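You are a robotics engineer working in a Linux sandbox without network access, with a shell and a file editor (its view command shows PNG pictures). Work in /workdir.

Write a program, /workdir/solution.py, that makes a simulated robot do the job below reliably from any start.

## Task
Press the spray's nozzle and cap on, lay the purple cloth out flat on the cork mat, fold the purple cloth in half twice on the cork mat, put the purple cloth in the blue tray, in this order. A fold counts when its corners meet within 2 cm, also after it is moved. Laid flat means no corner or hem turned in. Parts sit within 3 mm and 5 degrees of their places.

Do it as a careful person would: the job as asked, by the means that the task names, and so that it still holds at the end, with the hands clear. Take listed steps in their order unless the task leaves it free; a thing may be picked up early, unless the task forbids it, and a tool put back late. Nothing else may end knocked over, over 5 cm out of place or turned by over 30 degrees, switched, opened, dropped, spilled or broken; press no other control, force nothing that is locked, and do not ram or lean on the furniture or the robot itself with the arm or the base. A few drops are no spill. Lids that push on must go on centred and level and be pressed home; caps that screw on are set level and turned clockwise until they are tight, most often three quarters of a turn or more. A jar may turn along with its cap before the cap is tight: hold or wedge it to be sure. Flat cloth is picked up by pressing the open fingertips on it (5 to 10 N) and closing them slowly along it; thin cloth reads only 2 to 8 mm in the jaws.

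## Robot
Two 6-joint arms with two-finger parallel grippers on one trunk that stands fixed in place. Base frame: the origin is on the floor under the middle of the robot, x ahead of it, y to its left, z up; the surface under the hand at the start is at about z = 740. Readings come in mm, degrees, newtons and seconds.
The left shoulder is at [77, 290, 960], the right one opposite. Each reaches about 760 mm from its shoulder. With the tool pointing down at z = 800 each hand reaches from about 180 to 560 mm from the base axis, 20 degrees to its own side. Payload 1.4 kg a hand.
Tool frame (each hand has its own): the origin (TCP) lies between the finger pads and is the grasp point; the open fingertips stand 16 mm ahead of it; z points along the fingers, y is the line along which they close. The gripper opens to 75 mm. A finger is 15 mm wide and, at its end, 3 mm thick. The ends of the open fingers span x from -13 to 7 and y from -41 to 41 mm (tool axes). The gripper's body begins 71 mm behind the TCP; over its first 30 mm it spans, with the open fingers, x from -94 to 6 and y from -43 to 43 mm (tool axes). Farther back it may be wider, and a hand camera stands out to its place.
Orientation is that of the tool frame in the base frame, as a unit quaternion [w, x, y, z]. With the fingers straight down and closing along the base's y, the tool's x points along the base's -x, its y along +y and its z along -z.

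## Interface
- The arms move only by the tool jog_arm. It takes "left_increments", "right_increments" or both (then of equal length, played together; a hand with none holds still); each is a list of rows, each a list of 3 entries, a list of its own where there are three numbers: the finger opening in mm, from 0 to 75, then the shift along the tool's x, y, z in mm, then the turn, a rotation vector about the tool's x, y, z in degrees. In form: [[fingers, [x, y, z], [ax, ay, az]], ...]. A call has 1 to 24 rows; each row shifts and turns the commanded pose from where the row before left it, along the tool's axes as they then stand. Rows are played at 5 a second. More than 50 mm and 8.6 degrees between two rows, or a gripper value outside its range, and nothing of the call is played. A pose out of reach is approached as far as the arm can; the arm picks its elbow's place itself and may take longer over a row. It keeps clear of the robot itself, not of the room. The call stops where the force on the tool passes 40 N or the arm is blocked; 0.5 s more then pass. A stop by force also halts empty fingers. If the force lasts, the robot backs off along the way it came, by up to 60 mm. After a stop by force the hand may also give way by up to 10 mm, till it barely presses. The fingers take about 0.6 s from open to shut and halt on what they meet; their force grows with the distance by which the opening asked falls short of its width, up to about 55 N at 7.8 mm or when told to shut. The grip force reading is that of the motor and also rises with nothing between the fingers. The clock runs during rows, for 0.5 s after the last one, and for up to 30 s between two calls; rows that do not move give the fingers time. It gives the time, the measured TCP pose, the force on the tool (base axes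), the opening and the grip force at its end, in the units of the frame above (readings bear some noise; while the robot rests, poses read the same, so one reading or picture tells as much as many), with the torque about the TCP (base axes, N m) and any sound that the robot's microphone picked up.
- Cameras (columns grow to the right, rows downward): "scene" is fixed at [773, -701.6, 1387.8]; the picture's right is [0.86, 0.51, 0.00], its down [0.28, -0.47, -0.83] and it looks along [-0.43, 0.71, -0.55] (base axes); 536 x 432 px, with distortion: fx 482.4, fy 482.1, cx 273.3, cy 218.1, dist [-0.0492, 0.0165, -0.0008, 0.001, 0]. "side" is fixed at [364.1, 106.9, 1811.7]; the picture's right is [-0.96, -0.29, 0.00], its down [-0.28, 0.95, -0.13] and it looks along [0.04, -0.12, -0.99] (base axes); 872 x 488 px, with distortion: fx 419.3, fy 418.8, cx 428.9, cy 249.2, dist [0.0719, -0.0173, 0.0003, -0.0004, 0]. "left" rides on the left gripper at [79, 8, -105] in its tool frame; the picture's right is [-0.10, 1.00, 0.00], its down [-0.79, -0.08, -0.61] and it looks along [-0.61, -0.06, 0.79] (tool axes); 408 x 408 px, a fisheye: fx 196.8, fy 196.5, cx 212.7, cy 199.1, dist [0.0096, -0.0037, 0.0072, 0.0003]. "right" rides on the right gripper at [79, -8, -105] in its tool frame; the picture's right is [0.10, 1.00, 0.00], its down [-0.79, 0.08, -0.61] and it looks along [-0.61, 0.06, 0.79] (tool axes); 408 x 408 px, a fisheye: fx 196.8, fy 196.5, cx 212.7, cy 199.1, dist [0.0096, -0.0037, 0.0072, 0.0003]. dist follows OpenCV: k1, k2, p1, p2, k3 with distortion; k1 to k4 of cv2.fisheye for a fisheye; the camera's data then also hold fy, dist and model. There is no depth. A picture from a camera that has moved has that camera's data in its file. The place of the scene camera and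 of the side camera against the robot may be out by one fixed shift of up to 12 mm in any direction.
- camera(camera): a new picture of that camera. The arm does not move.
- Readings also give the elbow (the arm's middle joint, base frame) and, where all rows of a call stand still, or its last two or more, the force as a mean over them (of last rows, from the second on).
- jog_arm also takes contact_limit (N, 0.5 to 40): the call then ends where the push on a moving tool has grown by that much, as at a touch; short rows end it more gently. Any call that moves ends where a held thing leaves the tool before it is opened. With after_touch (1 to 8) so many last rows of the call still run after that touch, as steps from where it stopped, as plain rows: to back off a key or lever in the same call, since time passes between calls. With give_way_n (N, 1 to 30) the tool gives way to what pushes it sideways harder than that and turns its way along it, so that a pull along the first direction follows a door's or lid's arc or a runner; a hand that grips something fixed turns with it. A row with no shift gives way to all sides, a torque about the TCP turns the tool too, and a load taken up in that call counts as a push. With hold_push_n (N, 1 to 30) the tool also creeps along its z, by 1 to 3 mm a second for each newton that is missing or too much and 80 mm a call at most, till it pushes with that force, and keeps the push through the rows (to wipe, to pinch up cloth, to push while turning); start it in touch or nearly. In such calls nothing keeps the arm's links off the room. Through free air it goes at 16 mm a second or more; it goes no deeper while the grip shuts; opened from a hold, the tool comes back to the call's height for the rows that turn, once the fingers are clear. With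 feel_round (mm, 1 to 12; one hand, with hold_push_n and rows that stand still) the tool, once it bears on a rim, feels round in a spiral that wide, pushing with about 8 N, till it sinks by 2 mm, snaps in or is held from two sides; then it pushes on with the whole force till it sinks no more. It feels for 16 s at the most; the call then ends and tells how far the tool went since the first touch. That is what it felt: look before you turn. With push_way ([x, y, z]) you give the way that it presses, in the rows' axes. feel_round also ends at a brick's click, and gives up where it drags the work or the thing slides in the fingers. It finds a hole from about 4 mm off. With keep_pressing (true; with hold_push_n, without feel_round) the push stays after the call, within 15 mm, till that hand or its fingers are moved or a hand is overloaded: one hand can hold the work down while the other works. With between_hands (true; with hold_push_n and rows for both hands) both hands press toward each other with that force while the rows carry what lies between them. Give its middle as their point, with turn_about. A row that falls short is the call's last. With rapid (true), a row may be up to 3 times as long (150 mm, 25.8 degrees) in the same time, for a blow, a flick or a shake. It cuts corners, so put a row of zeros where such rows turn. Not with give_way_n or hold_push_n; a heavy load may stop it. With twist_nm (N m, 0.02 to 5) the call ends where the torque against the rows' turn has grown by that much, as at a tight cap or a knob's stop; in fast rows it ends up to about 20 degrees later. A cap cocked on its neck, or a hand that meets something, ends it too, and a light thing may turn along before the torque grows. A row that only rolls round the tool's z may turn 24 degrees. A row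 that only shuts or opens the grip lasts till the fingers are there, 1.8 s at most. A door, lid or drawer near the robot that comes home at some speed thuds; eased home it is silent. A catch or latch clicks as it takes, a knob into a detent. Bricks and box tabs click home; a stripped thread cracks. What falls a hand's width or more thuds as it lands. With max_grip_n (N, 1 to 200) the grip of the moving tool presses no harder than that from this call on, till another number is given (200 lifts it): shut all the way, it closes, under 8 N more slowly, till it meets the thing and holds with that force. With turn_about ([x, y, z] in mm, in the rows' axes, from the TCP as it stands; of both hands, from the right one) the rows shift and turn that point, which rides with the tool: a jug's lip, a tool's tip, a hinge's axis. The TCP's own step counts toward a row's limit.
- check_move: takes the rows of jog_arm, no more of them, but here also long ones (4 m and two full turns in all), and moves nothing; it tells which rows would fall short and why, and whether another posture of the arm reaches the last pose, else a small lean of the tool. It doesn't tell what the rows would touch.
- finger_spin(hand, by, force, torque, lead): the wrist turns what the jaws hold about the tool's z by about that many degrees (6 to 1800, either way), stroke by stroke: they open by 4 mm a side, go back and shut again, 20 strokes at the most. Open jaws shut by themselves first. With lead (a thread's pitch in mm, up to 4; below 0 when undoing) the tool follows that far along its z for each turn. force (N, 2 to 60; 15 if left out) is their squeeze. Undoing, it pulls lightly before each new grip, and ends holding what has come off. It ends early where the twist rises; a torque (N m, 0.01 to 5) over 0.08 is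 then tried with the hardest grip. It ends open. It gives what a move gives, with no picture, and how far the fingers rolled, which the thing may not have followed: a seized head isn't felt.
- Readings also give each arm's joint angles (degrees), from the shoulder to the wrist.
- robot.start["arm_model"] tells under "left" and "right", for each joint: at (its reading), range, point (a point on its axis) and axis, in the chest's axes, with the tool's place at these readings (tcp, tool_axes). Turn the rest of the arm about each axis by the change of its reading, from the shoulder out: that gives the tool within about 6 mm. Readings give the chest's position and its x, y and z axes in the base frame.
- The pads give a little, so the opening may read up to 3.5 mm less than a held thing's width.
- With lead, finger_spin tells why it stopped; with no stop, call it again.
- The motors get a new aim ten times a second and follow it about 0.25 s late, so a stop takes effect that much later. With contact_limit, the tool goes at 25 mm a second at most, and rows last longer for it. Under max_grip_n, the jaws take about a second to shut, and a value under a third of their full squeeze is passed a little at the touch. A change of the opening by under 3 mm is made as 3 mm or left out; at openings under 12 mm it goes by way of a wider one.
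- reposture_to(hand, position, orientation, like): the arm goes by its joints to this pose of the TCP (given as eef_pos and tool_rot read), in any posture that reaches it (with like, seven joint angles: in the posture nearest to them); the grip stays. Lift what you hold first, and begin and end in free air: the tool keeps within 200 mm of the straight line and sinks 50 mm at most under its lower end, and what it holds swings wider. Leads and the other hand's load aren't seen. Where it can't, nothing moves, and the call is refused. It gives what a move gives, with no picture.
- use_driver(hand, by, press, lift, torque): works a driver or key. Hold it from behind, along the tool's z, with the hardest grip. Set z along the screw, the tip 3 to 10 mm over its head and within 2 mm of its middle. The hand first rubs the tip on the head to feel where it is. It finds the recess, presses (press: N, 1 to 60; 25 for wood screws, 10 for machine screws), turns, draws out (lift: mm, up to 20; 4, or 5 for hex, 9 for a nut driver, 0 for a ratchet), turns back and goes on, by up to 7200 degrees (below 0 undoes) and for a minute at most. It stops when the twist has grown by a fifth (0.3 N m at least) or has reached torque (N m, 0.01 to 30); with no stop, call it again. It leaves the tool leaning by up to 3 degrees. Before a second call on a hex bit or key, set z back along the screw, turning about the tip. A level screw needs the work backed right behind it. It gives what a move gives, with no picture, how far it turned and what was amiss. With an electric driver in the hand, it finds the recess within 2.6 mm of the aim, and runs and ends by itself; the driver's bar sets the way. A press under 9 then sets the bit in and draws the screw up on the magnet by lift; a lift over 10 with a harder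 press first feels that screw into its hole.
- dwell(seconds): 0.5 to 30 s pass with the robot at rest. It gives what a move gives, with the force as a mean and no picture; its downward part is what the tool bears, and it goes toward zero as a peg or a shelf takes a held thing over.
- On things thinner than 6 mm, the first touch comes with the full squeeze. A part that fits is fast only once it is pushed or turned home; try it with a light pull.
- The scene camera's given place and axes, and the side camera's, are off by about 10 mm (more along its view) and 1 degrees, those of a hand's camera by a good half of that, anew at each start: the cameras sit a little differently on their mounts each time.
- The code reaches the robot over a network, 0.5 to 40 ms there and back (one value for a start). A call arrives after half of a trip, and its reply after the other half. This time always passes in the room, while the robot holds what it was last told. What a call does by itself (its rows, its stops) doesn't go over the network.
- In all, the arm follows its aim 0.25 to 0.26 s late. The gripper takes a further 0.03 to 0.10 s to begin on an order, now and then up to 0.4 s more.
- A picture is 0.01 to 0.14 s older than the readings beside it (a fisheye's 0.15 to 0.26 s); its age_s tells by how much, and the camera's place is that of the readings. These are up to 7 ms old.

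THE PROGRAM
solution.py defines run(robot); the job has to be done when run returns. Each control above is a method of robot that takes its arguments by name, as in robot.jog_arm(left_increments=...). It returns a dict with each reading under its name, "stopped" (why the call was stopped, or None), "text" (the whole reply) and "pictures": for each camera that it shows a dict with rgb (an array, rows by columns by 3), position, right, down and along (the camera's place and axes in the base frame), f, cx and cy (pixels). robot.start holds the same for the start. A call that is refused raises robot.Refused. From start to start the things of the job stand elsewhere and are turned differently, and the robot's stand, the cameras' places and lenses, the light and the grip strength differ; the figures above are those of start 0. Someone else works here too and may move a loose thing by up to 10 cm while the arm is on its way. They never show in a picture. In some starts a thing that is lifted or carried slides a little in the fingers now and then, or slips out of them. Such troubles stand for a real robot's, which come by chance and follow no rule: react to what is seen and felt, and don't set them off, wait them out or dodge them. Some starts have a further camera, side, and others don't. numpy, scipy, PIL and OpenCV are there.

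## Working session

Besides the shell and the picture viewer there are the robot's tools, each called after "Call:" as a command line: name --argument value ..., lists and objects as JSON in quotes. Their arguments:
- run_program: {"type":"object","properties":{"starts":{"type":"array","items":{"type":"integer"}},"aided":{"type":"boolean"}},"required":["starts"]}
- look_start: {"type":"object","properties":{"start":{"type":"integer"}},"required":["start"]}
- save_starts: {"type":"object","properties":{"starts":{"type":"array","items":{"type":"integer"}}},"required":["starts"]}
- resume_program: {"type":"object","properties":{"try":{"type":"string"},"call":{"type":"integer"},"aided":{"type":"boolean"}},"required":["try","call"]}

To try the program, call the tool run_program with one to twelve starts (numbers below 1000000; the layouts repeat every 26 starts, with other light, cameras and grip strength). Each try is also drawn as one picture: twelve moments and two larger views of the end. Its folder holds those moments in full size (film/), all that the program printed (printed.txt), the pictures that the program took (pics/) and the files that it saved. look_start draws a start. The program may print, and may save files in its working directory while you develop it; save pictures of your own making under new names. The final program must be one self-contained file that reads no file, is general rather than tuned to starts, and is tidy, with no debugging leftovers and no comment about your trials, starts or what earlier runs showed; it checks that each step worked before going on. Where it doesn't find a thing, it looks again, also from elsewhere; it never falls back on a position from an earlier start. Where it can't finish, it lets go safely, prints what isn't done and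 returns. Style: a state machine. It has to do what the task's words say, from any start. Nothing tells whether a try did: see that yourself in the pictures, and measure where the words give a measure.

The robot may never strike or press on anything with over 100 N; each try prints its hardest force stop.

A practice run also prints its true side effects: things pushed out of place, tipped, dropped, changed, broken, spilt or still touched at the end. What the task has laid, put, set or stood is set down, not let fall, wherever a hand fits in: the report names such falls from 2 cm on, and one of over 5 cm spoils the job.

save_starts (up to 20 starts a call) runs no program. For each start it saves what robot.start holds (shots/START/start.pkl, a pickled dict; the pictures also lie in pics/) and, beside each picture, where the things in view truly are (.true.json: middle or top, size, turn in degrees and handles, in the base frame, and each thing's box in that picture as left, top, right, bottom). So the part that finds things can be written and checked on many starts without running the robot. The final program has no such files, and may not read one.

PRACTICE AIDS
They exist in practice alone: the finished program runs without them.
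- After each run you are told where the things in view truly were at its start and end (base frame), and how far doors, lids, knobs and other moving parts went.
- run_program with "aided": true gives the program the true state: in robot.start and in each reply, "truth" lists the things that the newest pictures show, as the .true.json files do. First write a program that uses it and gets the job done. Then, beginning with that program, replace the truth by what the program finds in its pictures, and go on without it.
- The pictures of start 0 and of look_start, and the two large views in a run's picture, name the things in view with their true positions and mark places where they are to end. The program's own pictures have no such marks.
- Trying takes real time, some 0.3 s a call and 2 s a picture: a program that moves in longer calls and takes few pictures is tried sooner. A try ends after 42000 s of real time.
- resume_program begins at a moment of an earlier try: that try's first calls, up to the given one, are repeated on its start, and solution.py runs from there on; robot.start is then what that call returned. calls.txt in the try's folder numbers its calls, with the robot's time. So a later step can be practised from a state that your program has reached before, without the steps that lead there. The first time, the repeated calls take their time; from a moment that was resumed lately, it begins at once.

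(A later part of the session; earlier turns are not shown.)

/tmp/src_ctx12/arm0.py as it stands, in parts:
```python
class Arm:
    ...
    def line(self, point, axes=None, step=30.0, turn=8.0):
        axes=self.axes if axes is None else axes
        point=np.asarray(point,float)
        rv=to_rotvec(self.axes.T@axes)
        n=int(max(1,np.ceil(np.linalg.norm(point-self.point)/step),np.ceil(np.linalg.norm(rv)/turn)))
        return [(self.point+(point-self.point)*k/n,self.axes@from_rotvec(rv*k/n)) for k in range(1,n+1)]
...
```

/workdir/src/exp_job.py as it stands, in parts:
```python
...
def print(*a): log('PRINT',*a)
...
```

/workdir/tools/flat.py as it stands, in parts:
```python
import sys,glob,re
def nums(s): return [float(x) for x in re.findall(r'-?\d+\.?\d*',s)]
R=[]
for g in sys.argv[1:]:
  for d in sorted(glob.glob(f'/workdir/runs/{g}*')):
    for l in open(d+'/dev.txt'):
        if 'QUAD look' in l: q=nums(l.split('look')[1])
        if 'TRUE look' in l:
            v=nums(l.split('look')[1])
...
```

Call:
run_program --starts '[0,1,2,3,6,9,10,13,16,18,20,23]' --aided true

```text
start 0: the program ran to its end; ended at 809 s after 518 calls; force stops 0; side effects: none; picture: runs/100_start0/film.png
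truly, at the start (base frame, mm): screen spray bottle middle [486.0, -245.0, 797.0], turned -74.0 degrees; black spray nozzle middle [389.0, -268.0, 748.0], turned 77.0 degrees; teal spray cap middle [341.0, -250.0, 753.0], turned 71.0 degrees; purple cloth middle [371.0, 322.0, 759.0], its own corners [[451.0, 321.0, 743.0], [423.0, 248.0, 741.0], [302.0, 335.0, 741.0], [381.0, 419.0, 741.0]], 24% lying open; cork mat top [438.0, -20.0, 743.0], turned -90.0 degrees; blue tray top [633.0, 310.0, 744.0], turned -90.0 degrees; new display middle [391.0, -406.0, 755.0], turned -90.0 degrees; cracked display middle [458.0, -557.0, 775.0], turned -90.0 degrees; blue keypad cover middle [458.0, -583.0, 777.0], turned -90.0 degrees; small parts board middle [463.0, -406.0, 746.0], turned -90.0 degrees; red scrap tray middle [463.0, -751.0, 752.0], turned -90.0 degrees
truly, at the end (base frame, mm): screen spray bottle middle [486.0, -245.0, 797.0], turned -74.0 degrees; black spray nozzle middle [389.0, -268.0, 748.0], turned 77.0 degrees; teal spray cap middle [334.0, -248.0, 753.0], turned 160.0 degrees; purple cloth middle [495.0, -5.0, 749.0], its own corners [[593.0, -129.0, 746.0], [392.0, 77.0, 744.0], [568.0, 184.0, 746.0], [405.0, -26.0, 756.0]], 46% lying open; cork mat top [438.0, -20.0, 743.0], turned -90.0 degrees; blue tray top [633.0, 312.0, 744.0], turned -91.0 degrees; blue tray middle [633.0, 312.0, 755.0], turned -91.0 degrees; small parts board middle [463.0, -406.0, 746.0], turned -90.0 degrees; new display middle [391.0, -406.0, 755.0], turned -90.0 degrees; cracked display middle [458.0, -557.0, 775.0], turned -90.0 degrees; blue keypad cover middle [458.0, -583.0, 777.0], turned -90.0 degrees; keypad cellphone leaflet middle [697.0, -583.0, 873.0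], turned -90.0 degrees

start 1: the program ran to its end; ended at 762 s after 526 calls; force stops 0; side effects: none; picture: runs/100_start1/film.png
truly, at the start (base frame, mm): screen spray bottle middle [488.0, -296.0, 797.0], turned 156.0 degrees; black spray nozzle middle [517.0, -355.0, 748.0], turned 59.0 degrees; teal spray cap middle [403.0, -334.0, 753.0], turned -171.0 degrees; purple cloth middle [458.0, 277.0, 761.0], its own corners [[535.0, 284.0, 752.0], [497.0, 222.0, 741.0], [389.0, 252.0, 741.0], [397.0, 376.0, 741.0]], 30% lying open; cork mat top [538.0, -70.0, 743.0], turned -90.0 degrees; blue tray top [733.0, 260.0, 744.0], turned -90.0 degrees; new display middle [491.0, -456.0, 755.0], turned -90.0 degrees; cracked display middle [558.0, -607.0, 775.0], turned -90.0 degrees; small parts board middle [563.0, -456.0, 746.0], turned -90.0 degrees; blue keypad cover middle [558.0, -633.0, 777.0], turned -90.0 degrees
truly, at the end (base frame, mm): screen spray bottle middle [488.0, -296.0, 797.0], turned 156.0 degrees; black spray nozzle middle [517.0, -355.0, 748.0], turned 59.0 degrees; teal spray cap middle [406.0, -349.0, 753.0], turned -81.0 degrees; purple cloth middle [564.0, -34.0, 752.0], its own corners [[402.0, -31.0, 747.0], [645.0, -134.0, 748.0], [636.0, -155.0, 768.0], [644.0, 30.0, 744.0]], 45% lying open; cork mat top [538.0, -70.0, 743.0], turned -90.0 degrees; blue tray top [733.0, 260.0, 744.0], turned -90.0 degrees; blue tray middle [733.0, 260.0, 755.0], turned -90.0 degrees; small parts board middle [563.0, -456.0, 746.0], turned -90.0 degrees; new display middle [491.0, -456.0, 755.0], turned -90.0 degrees

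start 2: the program ran to its end; ended at 754 s after 486 calls; force stops 0; side effects: none; picture: runs/100_start2/film.png
truly, at the start (base frame, mm): screen spray bottle middle [296.0, -282.0, 797.0], turned -51.0 degrees; black spray nozzle middle [410.0, -270.0, 748.0], turned 41.0 degrees; teal spray cap middle [606.0, -227.0, 753.0], turned -101.0 degrees; purple cloth middle [356.0, 263.0, 757.0], its own corners [[438.0, 274.0, 742.0], [401.0, 203.0, 741.0], [280.0, 263.0, 741.0], [301.0, 387.0, 741.0]], 32% lying open; cork mat top [388.0, -20.0, 743.0], turned -90.0 degrees; blue tray top [583.0, 310.0, 744.0], turned -90.0 degrees; new display middle [341.0, -406.0, 755.0], turned -90.0 degrees; cracked display middle [408.0, -557.0, 775.0], turned -90.0 degrees; blue keypad cover middle [408.0, -583.0, 777.0], turned -90.0 degrees; small parts board middle [413.0, -406.0, 746.0], turned -90.0 degrees; blue tray middle [583.0, 310.0, 755.0], turned -90.0 degrees; red scrap tray middle [413.0, -751.0, 752.0], turned -90.0 degrees; keypad cellphone leaflet middle [647.0, -583.0, 873.0], turned -90.0 degrees
truly, at the end (base frame, mm): screen spray bottle middle [296.0, -282.0, 797.0], turned -51.0 degrees; black spray nozzle middle [410.0, -270.0, 748.0], turned 41.0 degrees; teal spray cap middle [606.0, -227.0, 753.0], turned -101.0 degrees; purple cloth middle [395.0, -19.0, 746.0], its own corners [[550.0, -151.0, 751.0], [522.0, 130.0, 744.0], [241.0, 118.0, 744.0], [270.0, -155.0, 766.0]], 95% lying open; cork mat top [388.0, -20.0, 743.0], turned -90.0 degrees; blue tray top [583.0, 310.0, 744.0], turned -90.0 degrees; blue tray middle [583.0, 310.0, 755.0], turned -90.0 degrees; small parts board middle [413.0, -406.0, 746.0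], turned -90.0 degrees; new display middle [341.0, -406.0, 755.0], turned -90.0 degrees; blue keypad cover middle [408.0, -583.0, 777.0], turned -90.0 degrees; keypad cellphone leaflet middle [647.0, -583.0, 873.0], turned -90.0 degrees

start 3: the program ran to its end; ended at 760 s after 537 calls; force stops 0; side effects: none; picture: runs/100_start3/film.png
truly, at the start (base frame, mm): screen spray bottle middle [352.0, -407.0, 797.0], turned -98.0 degrees; black spray nozzle middle [435.0, -234.0, 748.0], turned -66.0 degrees; teal spray cap middle [425.0, -281.0, 753.0], turned -25.0 degrees; purple cloth middle [435.0, 336.0, 760.0], its own corners [[512.0, 374.0, 743.0], [502.0, 288.0, 742.0], [373.0, 289.0, 741.0], [401.0, 379.0, 793.0]], 24% lying open; cork mat top [488.0, -20.0, 743.0], turned -90.0 degrees; blue tray top [683.0, 310.0, 744.0], turned -90.0 degrees; new display middle [441.0, -406.0, 755.0], turned -90.0 degrees; cracked display middle [508.0, -557.0, 775.0], turned -90.0 degrees; blue keypad cover middle [508.0, -583.0, 777.0], turned -90.0 degrees; small parts board middle [513.0, -406.0, 746.0], turned -90.0 degrees
truly, at the end (base frame, mm): screen spray bottle middle [352.0, -407.0, 797.0], turned -98.0 degrees; black spray nozzle middle [435.0, -234.0, 748.0], turned -66.0 degrees; teal spray cap middle [425.0, -281.0, 753.0], turned -25.0 degrees; purple cloth middle [399.0, -11.0, 747.0], its own corners [[464.0, 129.0, 753.0], [463.0, 130.0, 744.0], [456.0, -158.0, 754.0], [462.0, -156.0, 754.0]], 49% lying open; cork mat top [488.0, -20.0, 743.0], turned -90.0 degrees; blue tray top [683.0, 310.0, 744.0], turned -90.0 degrees; new display middle [441.0, -406.0, 755.0], turned -90.0 degrees; small parts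 board middle [513.0, -406.0, 746.0], turned -90.0 degrees; blue tray middle [683.0, 310.0, 755.0], turned -90.0 degrees; cracked display middle [508.0, -557.0, 775.0], turned -90.0 degrees; blue keypad cover middle [508.0, -583.0, 777.0], turned -90.0 degrees

start 6: the program ran to its end; ended at 757 s after 555 calls; force stops 0; side effects: none; picture: runs/100_start6/film.png
truly, at the start (base frame, mm): screen spray bottle middle [599.0, -309.0, 797.0], turned 13.0 degrees; black spray nozzle middle [357.0, -319.0, 748.0], turned -60.0 degrees; teal spray cap middle [430.0, -328.0, 753.0], turned -111.0 degrees; purple cloth middle [398.0, 292.0, 759.0], its own corners [[478.0, 321.0, 741.0], [451.0, 239.0, 742.0], [314.0, 256.0, 741.0], [339.0, 386.0, 741.0]], 28% lying open; cork mat top [438.0, -70.0, 743.0], turned -90.0 degrees; blue tray top [633.0, 260.0, 744.0], turned -90.0 degrees; new display middle [391.0, -456.0, 755.0], turned -90.0 degrees; cracked display middle [458.0, -607.0, 775.0], turned -90.0 degrees; small parts board middle [463.0, -456.0, 746.0], turned -90.0 degrees; blue keypad cover middle [458.0, -633.0, 777.0], turned -90.0 degrees
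truly, at the end (base frame, mm): screen spray bottle middle [599.0, -309.0, 797.0], turned 13.0 degrees; black spray nozzle middle [357.0, -319.0, 748.0], turned -60.0 degrees; teal spray cap middle [430.0, -328.0, 753.0], turned -111.0 degrees; purple cloth middle [500.0, -27.0, 751.0], its own corners [[594.0, -182.0, 744.0], [458.0, -94.0, 744.0], [577.0, 89.0, 746.0], [592.0, 100.0, 749.0]], 47% lying open; cork mat top [438.0, -70.0, 743.0], turned -90.0 degrees; blue tray top [633.0, 260.0, 744.0], turned -90.0 degrees; blue tray middle [633.0, 260.0, 755.0], turned -90.0 degrees; small parts board middle [463.0, -456.0, 746.0], turned -90.0 degrees; new display middle [391.0, -456.0, 755.0], turned -90.0 degrees; cracked display middle [458.0, -607.0, 775.0], turned -90.0 degrees

start 9: the program ran to its end; ended at 779 s after 537 calls; force stops 0; side effects: none; picture: runs/100_start9/film.png
truly, at the start (base frame, mm): screen spray bottle middle [411.0, -402.0, 797.0], turned 3.0 degrees; black spray nozzle middle [370.0, -285.0, 748.0], turned 41.0 degrees; teal spray cap middle [592.0, -337.0, 753.0], turned -72.0 degrees; purple cloth middle [469.0, 280.0, 760.0], its own corners [[550.0, 273.0, 742.0], [493.0, 208.0, 741.0], [391.0, 303.0, 741.0], [492.0, 371.0, 741.0]], 26% lying open; cork mat top [538.0, -70.0, 743.0], turned -90.0 degrees; blue tray top [733.0, 260.0, 744.0], turned -90.0 degrees; new display middle [491.0, -456.0, 755.0], turned -90.0 degrees; cracked display middle [558.0, -607.0, 775.0], turned -90.0 degrees; blue keypad cover middle [558.0, -633.0, 777.0], turned -90.0 degrees; small parts board middle [563.0, -456.0, 746.0], turned -90.0 degrees
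truly, at the end (base frame, mm): screen spray bottle middle [411.0, -402.0, 797.0], turned 3.0 degrees; black spray nozzle middle [370.0, -285.0, 748.0], turned 41.0 degrees; teal spray cap middle [592.0, -337.0, 753.0], turned -72.0 degrees; purple cloth middle [506.0, -46.0, 745.0], its own corners [[658.0, -181.0, 755.0], [640.0, 100.0, 760.0], [358.0, 89.0, 756.0], [367.0, -191.0, 744.0]], 98% lying open; cork mat top [538.0, -70.0, 743.0], turned -90.0 degrees; blue tray top [733.0, 262.0, 744.0], turned -90.0 degrees; blue tray middle [733.0, 262.0, 755.0], turned -90.0 degrees; small parts board middle [563.0, -456.0, 746.0], turned -90.0 degrees; new display middle [491.0, -456.0, 755.0], turned -90.0 degrees; cracked display middle [558.0, -607.0, 775.0], turned -90.0 degrees; blue keypad cover middle [558.0, -633.0, 777.0], turned -90.0 degrees

start 10: the program ran to its end; ended at 783 s after 501 calls; force stops 0; side effects: none; picture: runs/100_start10/film.png
truly, at the start (base frame, mm): screen spray bottle middle [462.0, -277.0, 797.0], turned -55.0 degrees; black spray nozzle middle [406.0, -268.0, 748.0], turned -148.0 degrees; teal spray cap middle [629.0, -252.0, 753.0], turned 48.0 degrees; purple cloth middle [473.0, 343.0, 759.0], its own corners [[556.0, 360.0, 741.0], [523.0, 282.0, 742.0], [387.0, 318.0, 741.0], [416.0, 461.0, 741.0]], 31% lying open; cork mat top [538.0, -20.0, 743.0], turned -90.0 degrees; blue tray top [733.0, 310.0, 744.0], turned -90.0 degrees; new display middle [491.0, -406.0, 755.0], turned -90.0 degrees; cracked display middle [558.0, -557.0, 775.0], turned -90.0 degrees; blue keypad cover middle [558.0, -583.0, 777.0], turned -90.0 degrees; small parts board middle [563.0, -406.0, 746.0],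 turned -90.0 degrees
truly, at the end (base frame, mm): screen spray bottle middle [462.0, -277.0, 797.0], turned -55.0 degrees; black spray nozzle middle [406.0, -268.0, 748.0], turned -148.0 degrees; teal spray cap middle [629.0, -252.0, 753.0], turned 48.0 degrees; purple cloth middle [530.0, -5.0, 746.0], its own corners [[665.0, -154.0, 762.0], [684.0, 121.0, 748.0], [397.0, 150.0, 760.0], [387.0, -143.0, 749.0]], 92% lying open; cork mat top [538.0, -20.0, 743.0], turned -90.0 degrees; blue tray top [733.0, 310.0, 744.0], turned -90.0 degrees; blue tray middle [733.0, 310.0, 755.0], turned -90.0 degrees; small parts board middle [563.0, -406.0, 746.0], turned -90.0 degrees; new display middle [491.0, -406.0, 755.0], turned -90.0 degrees; cracked display middle [558.0, -557.0, 775.0], turned -90.0 degrees; blue keypad cover middle [558.0, -583.0, 777.0], turned -90.0 degrees

start 13: the program ran to its end; ended at 775 s after 526 calls; force stops 0; side effects: none; picture: runs/100_start13/film.png
truly, at the start (base frame, mm): screen spray bottle middle [483.0, -340.0, 797.0], turned -126.0 degrees; black spray nozzle middle [547.0, -359.0, 748.0], turned -7.0 degrees; teal spray cap middle [553.0, -301.0, 753.0], turned 38.0 degrees; purple cloth middle [456.0, 293.0, 760.0], its own corners [[522.0, 349.0, 742.0], [541.0, 237.0, 744.0], [377.0, 265.0, 741.0], [452.0, 407.0, 747.0]], 26% lying open; cork mat top [488.0, -70.0, 743.0], turned -90.0 degrees; blue tray top [683.0, 260.0, 744.0], turned -90.0 degrees; new display middle [441.0, -456.0, 755.0], turned -90.0 degrees; cracked display middle [508.0, -607.0, 775.0], turned -90.0 degrees; small parts board middle [513.0, -456.0, 746.0], turned -90.0 degrees; blue keypad cover middle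 [508.0, -633.0, 777.0], turned -90.0 degrees
truly, at the end (base frame, mm): screen spray bottle middle [483.0, -340.0, 797.0], turned -126.0 degrees; black spray nozzle middle [547.0, -359.0, 748.0], turned -7.0 degrees; teal spray cap middle [553.0, -301.0, 753.0], turned 38.0 degrees; purple cloth middle [411.0, -37.0, 747.0], its own corners [[501.0, -168.0, 744.0], [480.0, -177.0, 755.0], [469.0, 105.0, 755.0], [461.0, 113.0, 745.0]], 50% lying open; cork mat top [488.0, -70.0, 743.0], turned -90.0 degrees; blue tray top [683.0, 260.0, 744.0], turned -90.0 degrees; blue tray middle [683.0, 260.0, 755.0], turned -90.0 degrees; small parts board middle [513.0, -456.0, 746.0], turned -90.0 degrees; new display middle [441.0, -456.0, 755.0], turned -90.0 degrees; cracked display middle [508.0, -607.0, 775.0], turned -90.0 degrees

start 16: the program ran to its end; ended at 762 s after 540 calls; force stops 0; side effects: none; picture: runs/100_start16/film.png
truly, at the start (base frame, mm): screen spray bottle middle [425.0, -261.0, 797.0], turned 76.0 degrees; black spray nozzle middle [394.0, -315.0, 748.0], turned -15.0 degrees; teal spray cap middle [343.0, -309.0, 753.0], turned 44.0 degrees; purple cloth middle [433.0, 327.0, 758.0], its own corners [[515.0, 337.0, 750.0], [482.0, 262.0, 742.0], [354.0, 322.0, 741.0], [361.0, 436.0, 741.0]], 29% lying open; cork mat top [488.0, -20.0, 743.0], turned -90.0 degrees; blue tray top [683.0, 310.0, 744.0], turned -90.0 degrees; new display middle [441.0, -406.0, 755.0], turned -90.0 degrees
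truly, at the end (base frame, mm): screen spray bottle middle [425.0, -261.0, 797.0], turned 76.0 degrees; black spray nozzle middle [394.0, -315.0, 748.0], turned -15.0 degrees; teal spray cap middle [369.0, -336.0, 753.0], turned -46.0 degrees; purple cloth middle [390.0, -69.0, 751.0], its own corners [[409.0, -8.0, 748.0], [452.0, -143.0, 760.0], [454.0, -151.0, 744.0], [459.0, -143.0, 750.0]], 26% lying open; cork mat top [488.0, -20.0, 743.0], turned -90.0 degrees; blue tray top [683.0, 310.0, 744.0], turned -90.0 degrees; new display middle [441.0, -406.0, 755.0], turned -90.0 degrees; small parts board middle [513.0, -406.0, 746.0], turned -90.0 degrees; blue tray middle [683.0, 310.0, 755.0], turned -90.0 degrees; cracked display middle [508.0, -557.0, 775.0], turned -90.0 degrees; blue keypad cover middle [508.0, -583.0, 777.0], turned -90.0 degrees

start 18: the program ran to its end; ended at 792 s after 532 calls; force stops 0; side effects: none; picture: runs/100_start18/film.png
truly, at the start (base frame, mm): screen spray bottle middle [549.0, -191.0, 797.0], turned 0.0 degrees; black spray nozzle middle [313.0, -230.0, 748.0], turned 25.0 degrees; teal spray cap middle [471.0, -260.0, 753.0], turned 61.0 degrees; purple cloth middle [378.0, 318.0, 758.0], its own corners [[451.0, 365.0, 742.0], [455.0, 282.0, 743.0], [313.0, 261.0, 741.0], [305.0, 397.0, 741.0]], 29% lying open; cork mat top [438.0, 30.0, 743.0], turned -90.0 degrees; blue tray top [633.0, 360.0, 744.0], turned -90.0 degrees; new display middle [391.0, -356.0, 755.0], turned -90.0 degrees; cracked display middle [458.0, -507.0, 775.0], turned -90.0 degrees; blue keypad cover middle [458.0, -533.0, 777.0], turned -90.0 degrees; small parts board middle [463.0, -356.0, 746.0], turned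 -90.0 degrees; red scrap tray middle [463.0, -701.0, 752.0], turned -90.0 degrees
truly, at the end (base frame, mm): screen spray bottle middle [549.0, -191.0, 797.0], turned 0.0 degrees; black spray nozzle middle [313.0, -230.0, 748.0], turned 25.0 degrees; teal spray cap middle [471.0, -260.0, 753.0], turned 61.0 degrees; purple cloth middle [441.0, 16.0, 746.0], its own corners [[573.0, 155.0, 744.0], [292.0, 147.0, 756.0], [310.0, -123.0, 751.0], [576.0, -109.0, 754.0]], 92% lying open; cork mat top [438.0, 30.0, 743.0], turned -90.0 degrees; blue tray top [633.0, 360.0, 744.0], turned -90.0 degrees; blue tray middle [633.0, 360.0, 755.0], turned -90.0 degrees; small parts board middle [463.0, -356.0, 746.0], turned -90.0 degrees; new display middle [391.0, -356.0, 755.0], turned -90.0 degrees; cracked display middle [458.0, -507.0, 775.0], turned -90.0 degrees; keypad cellphone leaflet middle [697.0, -533.0, 873.0], turned -90.0 degrees; blue keypad cover middle [458.0, -533.0, 777.0], turned -90.0 degrees

start 20: the program ran to its end; ended at 772 s after 517 calls; force stops 0; side effects: none; picture: runs/100_start20/film.png
truly, at the start (base frame, mm): screen spray bottle middle [487.0, -238.0, 797.0], turned 52.0 degrees; black spray nozzle middle [279.0, -306.0, 748.0], turned 18.0 degrees; teal spray cap middle [318.0, -258.0, 753.0], turned 170.0 degrees; purple cloth middle [396.0, 328.0, 759.0], its own corners [[471.0, 355.0, 751.0], [472.0, 278.0, 745.0], [331.0, 305.0, 741.0], [322.0, 425.0, 741.0]], 29% lying open; cork mat top [438.0, 30.0, 743.0], turned -90.0 degrees; blue tray top [633.0, 360.0, 744.0], turned -90.0 degrees; new display middle [391.0, -356.0, 755.0], turned -90.0 degrees; cracked display middle [458.0, -507.0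, 775.0], turned -90.0 degrees; blue keypad cover middle [458.0, -533.0, 777.0], turned -90.0 degrees; small parts board middle [463.0, -356.0, 746.0], turned -90.0 degrees; red scrap tray middle [463.0, -701.0, 752.0], turned -90.0 degrees
truly, at the end (base frame, mm): screen spray bottle middle [487.0, -238.0, 797.0], turned 52.0 degrees; black spray nozzle middle [279.0, -306.0, 748.0], turned 18.0 degrees; teal spray cap middle [318.0, -258.0, 753.0], turned 170.0 degrees; purple cloth middle [433.0, 41.0, 746.0], its own corners [[295.0, -112.0, 754.0], [576.0, -82.0, 753.0], [573.0, 180.0, 766.0], [289.0, 180.0, 751.0]], 92% lying open; cork mat top [438.0, 30.0, 743.0], turned -90.0 degrees; blue tray top [633.0, 360.0, 744.0], turned -90.0 degrees; blue tray middle [633.0, 360.0, 755.0], turned -90.0 degrees; small parts board middle [463.0, -356.0, 746.0], turned -90.0 degrees; new display middle [391.0, -356.0, 755.0], turned -90.0 degrees; cracked display middle [458.0, -507.0, 775.0], turned -90.0 degrees; blue keypad cover middle [458.0, -533.0, 777.0], turned -90.0 degrees; keypad cellphone leaflet middle [697.0, -533.0, 873.0], turned -90.0 degrees

start 23: the program ran to its end; ended at 764 s after 546 calls; force stops 0; side effects: none; picture: runs/100_start23/film.png
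truly, at the start (base frame, mm): screen spray bottle middle [651.0, -265.0, 797.0], turned -25.0 degrees; black spray nozzle middle [417.0, -266.0, 748.0], turned 78.0 degrees; teal spray cap middle [362.0, -373.0, 753.0], turned -177.0 degrees; purple cloth middle [456.0, 295.0, 758.0], its own corners [[540.0, 304.0, 741.0], [505.0, 225.0, 747.0], [371.0, 290.0, 741.0], [474.0, 379.0, 744.0]], 26% lying open; cork mat top [488.0, -20.0, 743.0], turned -90.0 degrees; blue tray top [683.0, 310.0, 744.0], turned -90.0 degrees; new display middle [441.0, -406.0, 755.0], turned -90.0 degrees; steel display retainer middle [508.0, -557.0, 775.0], turned -90.0 degrees; cracked display middle [508.0, -557.0, 775.0], turned -90.0 degrees; blue keypad cover middle [508.0, -583.0, 777.0], turned -90.0 degrees; small parts board middle [513.0, -406.0, 746.0], turned -90.0 degrees
truly, at the end (base frame, mm): screen spray bottle middle [651.0, -265.0, 797.0], turned -25.0 degrees; black spray nozzle middle [417.0, -266.0, 748.0], turned 78.0 degrees; teal spray cap middle [362.0, -373.0, 753.0], turned -177.0 degrees; purple cloth middle [396.0, -65.0, 748.0], its own corners [[470.0, -128.0, 745.0], [461.0, -134.0, 747.0], [459.0, -135.0, 753.0], [461.0, -147.0, 749.0]], 27% lying open; cork mat top [488.0, -20.0, 743.0], turned -90.0 degrees; blue tray top [683.0, 310.0, 744.0], turned -90.0 degrees; new display middle [441.0, -406.0, 755.0], turned -90.0 degrees; small parts board middle [513.0, -406.0, 746.0], turned -90.0 degrees; blue tray middle [683.0, 310.0, 755.0], turned -90.0 degrees; steel display retainer middle [508.0, -557.0, 775.0], turned -90.0 degrees; cracked display middle [508.0, -557.0, 775.0], turned -90.0 degrees; blue keypad cover middle [508.0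, -583.0, 777.0], turned -90.0 degrees
```

```bash
cd /workdir; cat > tools/line.py <<'EOF'
# usage: line.py RUNGLOB.. : compact history of each start
import sys,glob,re
def nums(s): return [float(x) for x in re.findall(r'-?\d+\.?\d*',s)]
for g in sys.argv[1:]:
  for d in sorted(glob.glob(f'/workdir/runs/{g}*'),key=lambda d:(d.split('_start')[0],int(d.split('start')[-1]))):
    out=[]
    for l in open(d+'/dev.txt'):
        if 'VARIANT' in l: out.append(re.sub(r"[' {}]",'',l.split('VARIANT')[1].strip()))
        if 'STATE fetch' in l or 'STATE open_square' in l: out.append('F')
        if 'STATE fold_first' in l: out.append(f'|{nums(l)[-1]:.0f}s')
        if ' chooseR ' in l: out.append('R')
        if ' choose ' in l: out.append('p')
        if re.search(r' laid -?1.0',l): out[-1]+='>' if nums(l.split('laid')[1])[0]>0 else '<'
        if 'TRUE look' in l: out.append(f"{nums(l.split('look')[1])[0]*100:.0f}")
        if 'MISS1' in l: out.append('M1'+''.join(re.findall(r"'(\[.*?\])'",l)))
        if 'MISS2' in l: out.append(('T' if 'tray' in l else 'M2:')+str(int(nums(l.split('max')[1])[0])))
        if 'FAILED' in l: out.append('!'+l.split('FAILED')[1].strip()[-22:].replace(' ','_'))
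        if 'Traceback' in l: out.append('EXC')
        if ' DONE' in l: out.append('DONE')
    print(d.split('/')[-1].replace('_start','/'),' '.join(out))
EOF
python3 tools/line.py 100_
```

```text
100/0 rakefrom:0.66 24 F 44 p< 72 R> 96 |234s M1[-6,12,-9][-8,0,0] M2:14 T29 DONE F 21 p> 23 p< 26 p> 29 p !_did_not_get_the_cloth 26 p> 28 p< 46 p>
100/1 rakefrom:0.0 30 F 39 R< 76 p> 94 R !_now_the_measured_one) 41 p> 46 R< 69 R> 98 R< 90 R> 98 |553s M1[8,9,-7][-1,-4,-17] M2:17 F 31 R>
100/2 rakefrom:0.66 32 F 25 p< 45 p> 85 R> 85 R< 93 |360s M1[-33,14,2][-29,-4,1] p> 88 R< 92 R> 90 R< 95 R> 91 R< 96 R>
100/3 rakefrom:0.0 24 F !_did_not_get_the_cloth 28 F 26 R< 41 R> 76 R< 98 |295s M1[-11,5,-8][-3,-5,-5] M2:19 T25 DONE F 23 R> 65 p !_did_not_get_the_cloth 60 p !_did_not_get_the_cloth 61 p> 90 R< 98 |709s
100/6 rakefrom:0.0 28 F 34 R> 48 R< 75 R> 93 R< 97 |355s M1[-12,0,0][-11,-7,-14] M2:43 F 30 R< 62 R> 94 |670s M1[-8,-7,-8][-28,-15,7] p>
100/9 rakefrom:0.0 26 F 35 R> 71 R> 73 p< 90 R> 93 R< 96 |372s M1[8,13,-2][-6,-4,1] M2:22 T36 DONE F 22 F 34 R< 48 R> 88 R< 81 R>
100/10 rakefrom:0.66 31 F 37 p> 47 p< 76 R> 85 R< 84 R> 84 R< 85 R> 85 F 34 p> 43 p< 84 R> 95 |694s M1[1,-3,-5][0,0,-6] p>
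100/13 rakefrom:0.66 26 F 24 p< 25 p> 43 p< 86 R> 98 |331s M1[-7,4,-12][-13,0,-9] M2:38 F 43 p< 66 p> 90 R< 98 |642s !_not_where_it_was_seen 88 R< 98 |722s
100/16 rakefrom:0.0 29 F 28 R< 55 R !_now_the_measured_one) 33 p> 55 R< 95 R> 95 R< 97 R> 98 |466s !_now_the_measured_one) 39 R< 55 R> 91 R< 97 |676s M1[-12,19,0][-4,-9,-7]
100/18 rakefrom:0.0 29 F 37 R< 50 R> 79 R< 97 p< 95 R< 96 p> 98 R< 97 R< 99 |518s M1[1,2,-10][9,-12,-12] M2:72 F 34 R> 66 R< 85 p>
100/20 rakefrom:0.66 29 F 37 p> 48 p< 68 R> 92 R< 95 R> 97 |388s M1[-35,8,-3][-13,-3,5] p> 57 p< 88 R> 94 |590s M1[-20,4,-5][-14,-9,-13] p> 88 R< 97 R>
100/23 rakefrom:0.66 26 F 33 p> 51 p< 76 p> 97 |281s M1[-10,10,-16][-11,-2,-11] !id_not_get_both_layers M1[1,23,-5][-26,-20,-6] p> 56 p< 77 R> 96 R< 98 |669s M1[0,2,-2][-5,-2,2]
```

```bash
cd /workdir; grep -h -B6 "FAILED.*measured" runs/100_start{1,16}/dev.txt | cut -c1-330; echo; for s in 18 16 2 20 1; do echo == $s; grep -A1 -E "QUAD look area 0.9[3-9]" runs/100_start$s/dev.txt | grep -v '^--' | paste - - | sed 's/  */ /g; s/QUAD look//; s/TRUE look//' | cut -c1-220; done
```

```text
[167]     taken l w0.0 (-92, 12, 2) 2:[-1,0,-2] r w1.6 (94, 12, -1) 3:[-1,-8,7]
[172]    hover left (-92, 12) 0.0
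[172]    corner [-4,6] 2:[3,7,8]
[176]    rake [('l', 23.0, (-92, 12), '[-3,2,2]', 1.6, 6)]
[178]     taken l w1.4 (-91, 12, 1) 2:[-1,-1,-1] r w1.6 (94, 12, -1) 3:[0,-9,5]
[179] STOP jog_arm stopped in row 12 (left hand): the held thing left the tool; the commanded pose is now the measured one
[179] FAILED the cloth was not carried all the way (stopped in row 12 (left hand): the held thing left the tool; the commanded pose is now the measured one)
--
[127]    corner [-2,-2] 2:[0,-1,1]
[131]    rake [('l', 19.0, (24, 12), '[3,-1,2]', 1.6, 2), ('r', 19.0, (24, 12), '[-3,1,2]', 7.6, 9)]
[133]     taken l w1.6 (24, 12, -2) 3:[0,-17,-2] r w2.1 (24, 12, 1) 2:[-1,-13,6]
[142]    tension 3.6 287 303
[144]    spy hang [(3, '[19,-5,1]', 1.6), (2, '[12,1,10]', 1.8)] [[219,120,792],[174,-159,827],[255,-132,1071],[261,147,1061]]
[145] STOP jog_arm stopped in row 6 (left hand): the held thing left the tool; the commanded pose is now the measured one
[145] FAILED the cloth was not carried all the way (stopped in row 6 (left hand): the held thing left the tool; the commanded pose is now the measured one)
--
[326]    hover right (89, 12) 0.0
[326]    corner [4,7] 3:[2,5,1]
[326]    corner [4,3] 0:[3,0,9]
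[330]    rake [('l', 21.0, (-90, 12), '[3,0,1]', 1.6, 1), ('r', 21.0, (89, 12), '[2,0,1]', 9.0, 1)]
[332]     taken l w1.6 (-89, 13, 2) 3:[-1,-1,7] r w9.0 (89, 12, -2) 0:[-6,-11,8]
[333] STOP jog_arm stopped in row 10 (right hand): the held thing left the tool; the commanded pose is now the measured one
[333] FAILED the cloth was not carried all the way (stopped in row 10 (right hand): the held thing left the tool; the commanded pose is now the measured one)

== 18
[188]  area 0.97 sides [286. 297.1 300.2 289.3] gaps [ 8.2 16.2 2.3 11.2] wob 11.9	[188]  0.97 top 760.0 sides [279. 265. 286. 291.] z [ 2. 1. 15. 8.]
[219]  area 0.94 sides [282. 295.8 285. 292.1] gaps [12.1 9.6 14.5 7.9] wob 10.5	[219]  0.95 top 758.0 sides [256. 281. 283. 275.] z [ 1. 1. 15. 13.]
[248]  area 0.96 sides [294.1 297.1 289.4 287. ] gaps [10.7 4.2 3.4 17.8] wob 12.8	[248]  0.96 top 764.0 sides [267. 273. 293. 285.] z [ 8. 1. 13. 12.]
[278]  area 0.97 sides [295.9 293.6 288.3 296.2] gaps [11.9 1.3 18.6 17.9] wob 15.3	[278]  0.98 top 760.0 sides [280. 268. 270. 282.] z [1. 1. 1. 3.]
[310]  area 0.97 sides [290.7 292.5 291.9 295.6] gaps [ 3.5 1.4 11.6 17.1] wob 12.2	[310]  0.97 top 759.0 sides [286. 275. 286. 291.] z [1. 2. 1. 3.]
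[341]  area 0.98 sides [295.2 299.3 293.8 289.4] gaps [10.6 6. 5.6 5. ] wob 7.9	[341]  0.99 top 755.0 sides [281. 277. 284. 297.] z [1. 1. 6. 1.]
== 16
[220]  area 0.94 sides [288.2 292.5 295. 281. ] gaps [24.2 11.8 1.1 15.6] wob 18.5	[220]  0.95 top 765.0 sides [252. 287. 284. 226.] z [ 1. 20. 2. 1.]
[254]  area 0.95 sides [301. 277.8 277.8 300.2] gaps [ 6.1 4.3 4.1 13.4] wob 11.4	[254]  0.95 top 762.0 sides [290. 288. 267. 286.] z [ 1. 15. 11. 1.]
[285]  area 0.97 sides [297. 290.7 290.2 296. ] gaps [ 8.9 0.8 5.3 14.6] wob 10.2	[285]  0.97 top 758.0 sides [281. 286. 282. 281.] z [10. 15. 9. 1.]
[319]  area 0.98 sides [297.8 293.1 291. 294.8] gaps [ 8.6 1. 5.2 12.6] wob 9.0	[319]  0.98 top 758.0 sides [286. 286. 287. 280.] z [ 9. 15. 11. 1.]
[463]  area 0.96 sides [289.2 290.4 289.7 297.8] gaps [7.1 6.7 4.9 1.5] wob 5.7	[463]  0.97 top 754.0 sides [288. 288. 288. 289.] z [1. 1. 5. 9.]
== 2
[228]  area 0.93 sides [282. 295.8 290.1 281.5] gaps [4.4 1.5 8. 9.5] wob 8.7	[228]  0.93 top 756.0 sides [263. 290. 290. 281.] z [10. 10. 6. 12.]
[321]  area 0.96 sides [297.5 289. 285.5 294. ] gaps [ 8.8 8.8 14.1 10.3] wob 11.8	[321]  0.92 top 758.0 sides [282. 292. 275. 283.] z [-1. 1. 1. 9.]
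[395]  area 0.96 sides [296.9 291.9 291.3 288.9] gaps [12.6 7.8 9.7 1.9] wob 9.2	[395]  0.95 top 758.0 sides [282. 288. 279. 287.] z [ 9. 3. 1. 15.]
[459]  area 0.97 sides [280.3 294.7 300.2 295.9] gaps [ 8.5 8.3 11. 5.6] wob 7.7	[459]  0.96 top 761.0 sides [288. 284. 280. 286.] z [ 2. 0. 4. 18.]
== 20
[227]  area 0.95 sides [289.8 297.1 282.7 290.6] gaps [6. 4. 5.5 3.5] wob 9.8	[227]  0.95 top 758.0 sides [289. 285. 279. 287.] z [10. 8. 11. 9.]
[261]  area 0.98 sides [289.5 299.2 298.3 289.2] gaps [10.7 4.3 6.1 3.6] wob 8.0	[261]  0.97 top 758.0 sides [291. 287. 284. 279.] z [ 7. 10. 2. 15.]
[393]  area 0.95 sides [292.1 283.1 288.6 297.1] gaps [ 8.3 10.4 9.3 6.3] wob 8.3	[393]  0.94 top 758.0 sides [291. 292. 273. 264.] z [1. 1. 1. 1.]
[488]  area 0.99 sides [299. 296.8 295.8 295.8] gaps [ 9.4 12.4 10.3 3.9] wob 8.7	[488]  0.97 top 759.0 sides [278. 280. 290. 288.] z [13. 16. 4. 7.]
== 1
[155]  area 0.95 sides [299.4 296.9 273.5 291.9] gaps [7.3 9. 7.4 6.1] wob 6.1	[155]  0.94 top 761.0 sides [294. 250. 287. 291.] z [2. 1. 1. 7.]
[288]  area 0.97 sides [299.9 289.6 286.1 296.5] gaps [6.9 3.3 3.9 4.9] wob 6.6	[288]  0.98 top 757.0 sides [295. 277. 294. 294.] z [9. 4. 7. 6.]
[362]  area 0.98 sides [299.8 295.2 290.5 295.8] gaps [ 4.6 11.4 1.8 10. ] wob 7.7	[362]  0.98 top 755.0 sides [288. 282. 286. 283.] z [1. 1. 7. 1.]
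```

```bash
cd /workdir; for s in 2 20 6; do echo == $s; awk '/STATE fold_first/,/MISS1/' runs/100_start$s/dev.txt | grep -E "DRAW|rake|taken|pulled|far|down|laid|MISS1|corner|put" | sed 's/  */ /g' | cut -c1-210; done
```

```text
== 2
[229] DRAW fold1 {'pre': 0.0, 'fall1': (20.0, (7.0, 4.0), 30.0)}
[235] corner [-5,10] 1:[-1,5,10]
[235] corner [-1,4] 0:[-2,-2,10]
[239] rake [('l', 21.0, (-85, 12), '[3,1,1]', 2.0, 1), ('r', 21.0, (94, 0), '[-6,-3,1]', 1.7, 8)]
[241] taken l w2.0 (-85, 12, 2) 1:[-1,4,15] r w1.7 (92, -1, -1) 0:[0,-18,10]
[243] pulled l w2.0 (-85, 13, 0) 1:[0,4,15] r w1.7 (92, 13, 0) 0:[1,-21,7]
[244] far l w2.0 (-85, 13, 0) 2:[22,14,7] r w1.7 (92, 13, 0) 3:[14,-8,3]
[247] corner [17,15] 2:[5,-1,6]
[249] corner [12,-4] 3:[4,-3,8]
[252] down l w2.0 (-81, 11, -15) 1:[11,19,26] 2:[3,-1,1] r w1.7 (89, 11, 15) 0:[11,-6,18] 3:[3,-4,1]
[255] laid l w20.0 (-85, 13, 0) 1:[-34,17,1] 2:[-2,0,3] r w19.7 (92, 13, 0) 0:[-26,-3,1] 3:[3,-5,2]
[260] MISS1 [[2,1],[3,0]] ['[-33,14,2]', '[-29,-4,1]']
== 20
[262] DRAW fold1 {'pre': 0.0, 'fall1': (20.0, (7.0, 4.0), 30.0)}
[268] corner [2,1] 2:[1,-2,2]
[268] corner [5,1] 3:[3,6,15]
[272] rake [('l', 21.0, (-88, 12), '[-4,3,1]', 1.7, 10), ('r', 21.0, (91, 12), '[2,2,2]', 1.7, 1)]
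[274] taken l w1.7 (-88, 12, 1) 2:[-1,-13,9] r w1.7 (91, 13, -2) 3:[-1,4,13]
[276] pulled l w1.7 (-88, 12, 0) 2:[1,-13,8] r w1.7 (92, 13, 0) 3:[1,5,13]
[277] far l w1.7 (-88, 12, 0) 1:[28,-2,11] r w1.7 (92, 13, 0) 0:[7,13,7]
[280] corner [21,0] 1:[7,-2,9]
[282] corner [6,13] 0:[2,0,7]
[285] down l w1.7 (-84, 11, -15) 1:[7,-3,8] 2:[11,2,20] r w1.7 (88, 12, 15) 0:[2,0,4] 3:[9,20,25]
[288] laid l w20.3 (-88, 13, 1) 1:[6,-5,6] 2:[-29,4,9] r w19.7 (91, 12, 0) 0:[1,0,6] 3:[-12,3,1]
[293] MISS1 [[1,2],[0,3]] ['[-35,8,-3]', '[-13,-3,5]']
[394] DRAW fold1 {'pre': 0.0, 'fall1': (20.0, (7.0, 4.0), 30.0)}
[400] corner [4,5] 2:[2,-6,1]
[400] corner [4,6] 1:[0,0,1]
[404] rake [('l', 21.0, (-85, 12), '[4,0,3]', 2.0, 2), ('r', 21.0, (94, 12), '[-5,0,1]', 2.0, 7)]
[406] taken l w2.0 (-84, 13, 3) 2:[-1,-16,10] r w2.0 (93, 13, -1) 1:[0,-4,-2]
[408] pulled l w2.0 (-85, 12, 1) 2:[2,-16,9] r w1.7 (94, 12, 0) 1:[0,-3,-1]
[409] far l w2.0 (-85, 12, 1) 3:[14,13,1] r w1.7 (94, 12, 0) 0:[19,-2,1]
[412] corner [8,16] 3:[6,-3,1]
[414] corner [18,-4] 0:[2,2,1]
[417] down l w2.0 (-81, 11, -15) 2:[9,-1,22] 3:[6,-4,1] r w1.7 (90, 11, 15) 0:[3,1,1] 1:[12,11,10]
[420] laid l w20.0 (-85, 13, 0) 2:[-17,-2,6] 3:[2,-8,1] r w20.0 (93, 13, 0) 0:[4,-2,1] 1:[-11,7,14]
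[425] MISS1 [[3,2],[0,1]] ['[-20,4,-5]', '[-14,-9,-13]']
== 6
[256] DRAW fold1 {'pre': 20.0, 'fall1': (22.0, (9.0, 5.0), 24.0)}
[260] corner [4,0] 0:[1,1,1]
[264] rake [('l', 20.0, (0, 22), '[0,2,2]', 1.6, 4)]
[266] taken l w1.6 (1, 23, -1) 0:[0,-14,-9]
[270] put l w24.2 (2, 23, -1) 0:[5,-1,1]
[276] corner [20,2] 1:[5,-5,13]
[276] corner [4,7] 2:[-6,3,2]
[280] rake [('l', 21.0, (-90, 12), '[-2,1,0]', 1.8, 6), ('r', 21.0, (89, 12), '[-4,-1,2]', 4.7, 5)]
[282] taken l w1.8 (-89, 13, 1) 1:[0,-13,17] r w2.1 (88, 12, 0) 2:[-2,-12,0]
[284] pulled l w1.8 (-90, 13, 0) 1:[2,-13,17] r w2.1 (89, 13, 0) 2:[0,-12,1]
[285] far l w1.8 (-90, 13, 0) 0:[-5,17,1] r w2.1 (89, 13, 0) 3:[20,-1,18]
[288] corner [-2,16] 0:[-2,1,1]
[290] corner [16,0] 3:[6,-1,18]
[293] down l w1.8 (-86, 11, -15) 0:[0,-1,1] 1:[10,1,29] r w2.1 (85, 11, 15) 2:[13,1,12] 3:[5,-2,16]
[296] laid l w22.1 (-89, 13, 0) 0:[1,-3,1] 1:[-11,-3,1] r w22.1 (88, 13, 0) 2:[-9,0,16] 3:[2,-7,2]
[301] MISS1 [[0,1],[3,2]] ['[-12,0,0]', '[-11,-7,-14]']
[498] DRAW fold1 {'pre': 0.0, 'fall1': (20.0, (7.0, 4.0), 30.0)}
[504] corner [4,-4] 3:[3,-4,1]
[504] corner [6,6] 0:[3,0,13]
[508] rake [('l', 21.0, (-86, 12), '[1,0,0]', 1.8, 3), ('r', 21.0, (93, 12), '[-2,0,1]', 1.8, 5)]
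[510] taken l w1.8 (-87, 13, 2) 3:[-3,-18,8] r w1.8 (92, 12, -1) 0:[-1,-15,12]
[512] pulled l w1.8 (-88, 13, 0) 3:[-1,-17,7] r w1.8 (93, 13, 0) 0:[1,-13,13]
[513] far l w1.8 (-88, 13, 0) 2:[-2,-12,1] r w1.8 (93, 13, 0) 1:[7,23,13]
[516] corner [-1,-13] 2:[0,1,1]
[518] corner [6,20] 1:[2,2,13]
[521] down l w1.6 (-84, 11, -14) 2:[-1,1,4] 3:[12,-3,20] r w1.8 (89, 11, 15) 0:[13,-2,21] 1:[4,-1,10]
[524] laid l w20.3 (-87, 12, 0) 2:[0,0,1] 3:[-8,-6,9] r w20.5 (92, 13, 0) 0:[-25,9,1] 1:[4,-4,8]
[529] MISS1 [[2,3],[1,0]] ['[-8,-7,-8]', '[-28,-15,7]']
```

```bash
cd /workdir; cat > tools/f1.py <<'EOF'
# usage: f1.py RUNGLOB : fold 1 per hand: grip (corner - tip), down and laid (top - bottom; onward, inward, z)
import sys,glob,re,numpy as np
def nums(s): return [float(x) for x in re.findall(r'-?\d+\.?\d*',s)]
def hands(l):
    r={}
    for m in re.finditer(r'([lr]) w(\d+\.\d) \([^)]*\)((?: \d:\[[^]]*\])*)',l):
        r[m[1]]=(float(m[2]),{int(k):np.array(nums(v)) for k,v in re.findall(r'(\d):\[([^]]*)\]',m[3])})
    return r
I=lambda a:str(np.round(a).astype(int).tolist()).replace(' ','')
for g in sys.argv[1:]:
  for d in sorted(glob.glob(f'/workdir/runs/{g}*')):
    on=False
    for l in open(d+'/dev.txt'):
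        if 'TRUE look' in l: o=nums(l.split('look')[1])[0]
        if 'DRAW fold1' in l: on=True; v=re.sub(r"[' {}]|\.0",'',l.split('fold1')[1].strip()); H={}
        if on:
            for t in('pulled','down','laid'):
                if f' {t} l' in l: H[t]=hands(l)
            if 'MISS1' in l and 'laid' in H:
                on=False; s=''
                for a in 'lr':
                    w,c=H['pulled'][a]
                    if len(c)!=1 or len(H['down'][a][1])<2 or len(H['laid'][a][1])<2: s+=' | ?'; continue
                    k=list(c)[0]; b=[j for j in H['laid'][a][1] if j!=k][0]; D,L=H['down'][a][1],H['laid'][a][1]
                    s+=f' | w{w} g{I(c[k])} dn{I(D[k]-D[b]*[1,1,0])} ld{I(L[k]-L[b]*[1,1,0])} b{I(L[b])}'
                print(d.split('/')[-1].replace('_start','/'),o,v,s)
EOF
python3 tools/f1.py 100_ | sort -k3.7,3.30
```

```text
100/0 0.96 pre:0,fall1:(20,(7,4),30)  | w1.9 g[1,-3,-1] dn[8,18,12] ld[-5,13,14] b[4,-5,5] | w1.7 g[1,-15,12] dn[12,2,22] ld[-8,-1,1] b[0,-3,1]
100/10 0.95 pre:0,fall1:(20,(7,4),30)  | w1.8 g[-1,-18,8] dn[11,-5,19] ld[2,-3,6] b[0,-1,1] | w1.8 g[3,-16,11] dn[11,-2,21] ld[0,0,7] b[0,0,1]
100/13 0.98 pre:0,fall1:(20,(7,4),30)  | w1.7 g[0,-7,0] dn[12,9,11] ld[-7,4,13] b[7,-7,1] | w2.0 g[0,-14,11] dn[9,-1,22] ld[-13,0,10] b[0,1,1]
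100/2 0.93 pre:0,fall1:(20,(7,4),30)  | w2.0 g[0,4,15] dn[8,20,26] ld[-32,17,1] b[-2,0,3] | w1.7 g[1,-21,7] dn[8,-2,18] ld[-29,2,1] b[3,-5,2]
100/20 0.94 pre:0,fall1:(20,(7,4),30)  | w2.0 g[2,-16,9] dn[3,3,22] ld[-19,6,6] b[2,-8,1] | w1.7 g[0,-3,-1] dn[9,10,10] ld[-15,9,14] b[4,-2,1]
100/20 0.97 pre:0,fall1:(20,(7,4),30)  | w1.7 g[1,-13,8] dn[4,5,20] ld[-35,9,9] b[6,-5,6] | w1.7 g[1,5,13] dn[7,20,25] ld[-13,3,1] b[1,0,6]
100/23 0.97 pre:0,fall1:(20,(7,4),30)  | w2.4 g[-1,-5,0] dn[22,11,9] ld[-10,11,17] b[2,-1,1] | w1.8 g[0,-16,0] dn[12,1,12] ld[-11,2,12] b[-2,0,1]
100/6 0.94 pre:0,fall1:(20,(7,4),30)  | w1.8 g[-1,-17,7] dn[13,-4,20] ld[-8,-6,9] b[0,0,1] | w1.8 g[1,-13,13] dn[9,-1,21] ld[-29,13,1] b[4,-4,8]
100/1 0.98 pre:0,fall1:(22,(9,5),24)  | w1.6 g[1,-6,-1] dn[11,8,11] ld[8,9,12] b[4,-1,5] | w2.4 g[2,-7,8] dn[16,10,19] ld[-1,4,18] b[-1,-2,1]
100/16 0.97 pre:0,fall1:(22,(9,5),24)  | w2.1 g[1,-7,14] dn[18,13,25] ld[-13,18,1] b[-2,-5,1] | w1.6 g[0,-2,2] dn[12,14,11] ld[-4,9,8] b[4,-2,1]
100/18 0.99 pre:0,fall1:(22,(9,5),24)  | w2.0 g[2,-15,-1] dn[11,0,13] ld[1,2,11] b[0,0,1] | w1.9 g[0,2,-1] dn[11,16,11] ld[9,11,13] b[1,-1,1]
100/23 0.98 pre:0,fall1:(22,(9,5),24)  | w1.8 g[0,-6,20] dn[9,11,29] ld[0,2,3] b[-2,-2,1] | w2.0 g[1,-12,12] dn[5,4,22] ld[-5,2,4] b[4,-3,6]
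100/3 0.98 pre:0,fall1:(22,(9,5),24)  | w1.7 g[1,-11,8] dn[4,7,17] ld[-11,5,9] b[13,-6,1] | w1.7 g[1,-6,12] dn[8,16,21] ld[-3,5,13] b[1,-7,8]
100/9 0.96 pre:20,fall1:(20,(7,4),30)  | w1.6 g[0,-8,2] dn[13,8,7] ld[9,13,11] b[3,-3,9] | w2.0 g[4,-14,13] dn[5,6,25] ld[-6,4,4] b[5,-6,5]
100/6 0.97 pre:20,fall1:(22,(9,5),24)  | w1.8 g[2,-13,17] dn[10,2,29] ld[-12,0,1] b[1,-3,1] | w2.1 g[0,-12,1] dn[8,3,12] ld[-11,7,16] b[2,-7,2]
```

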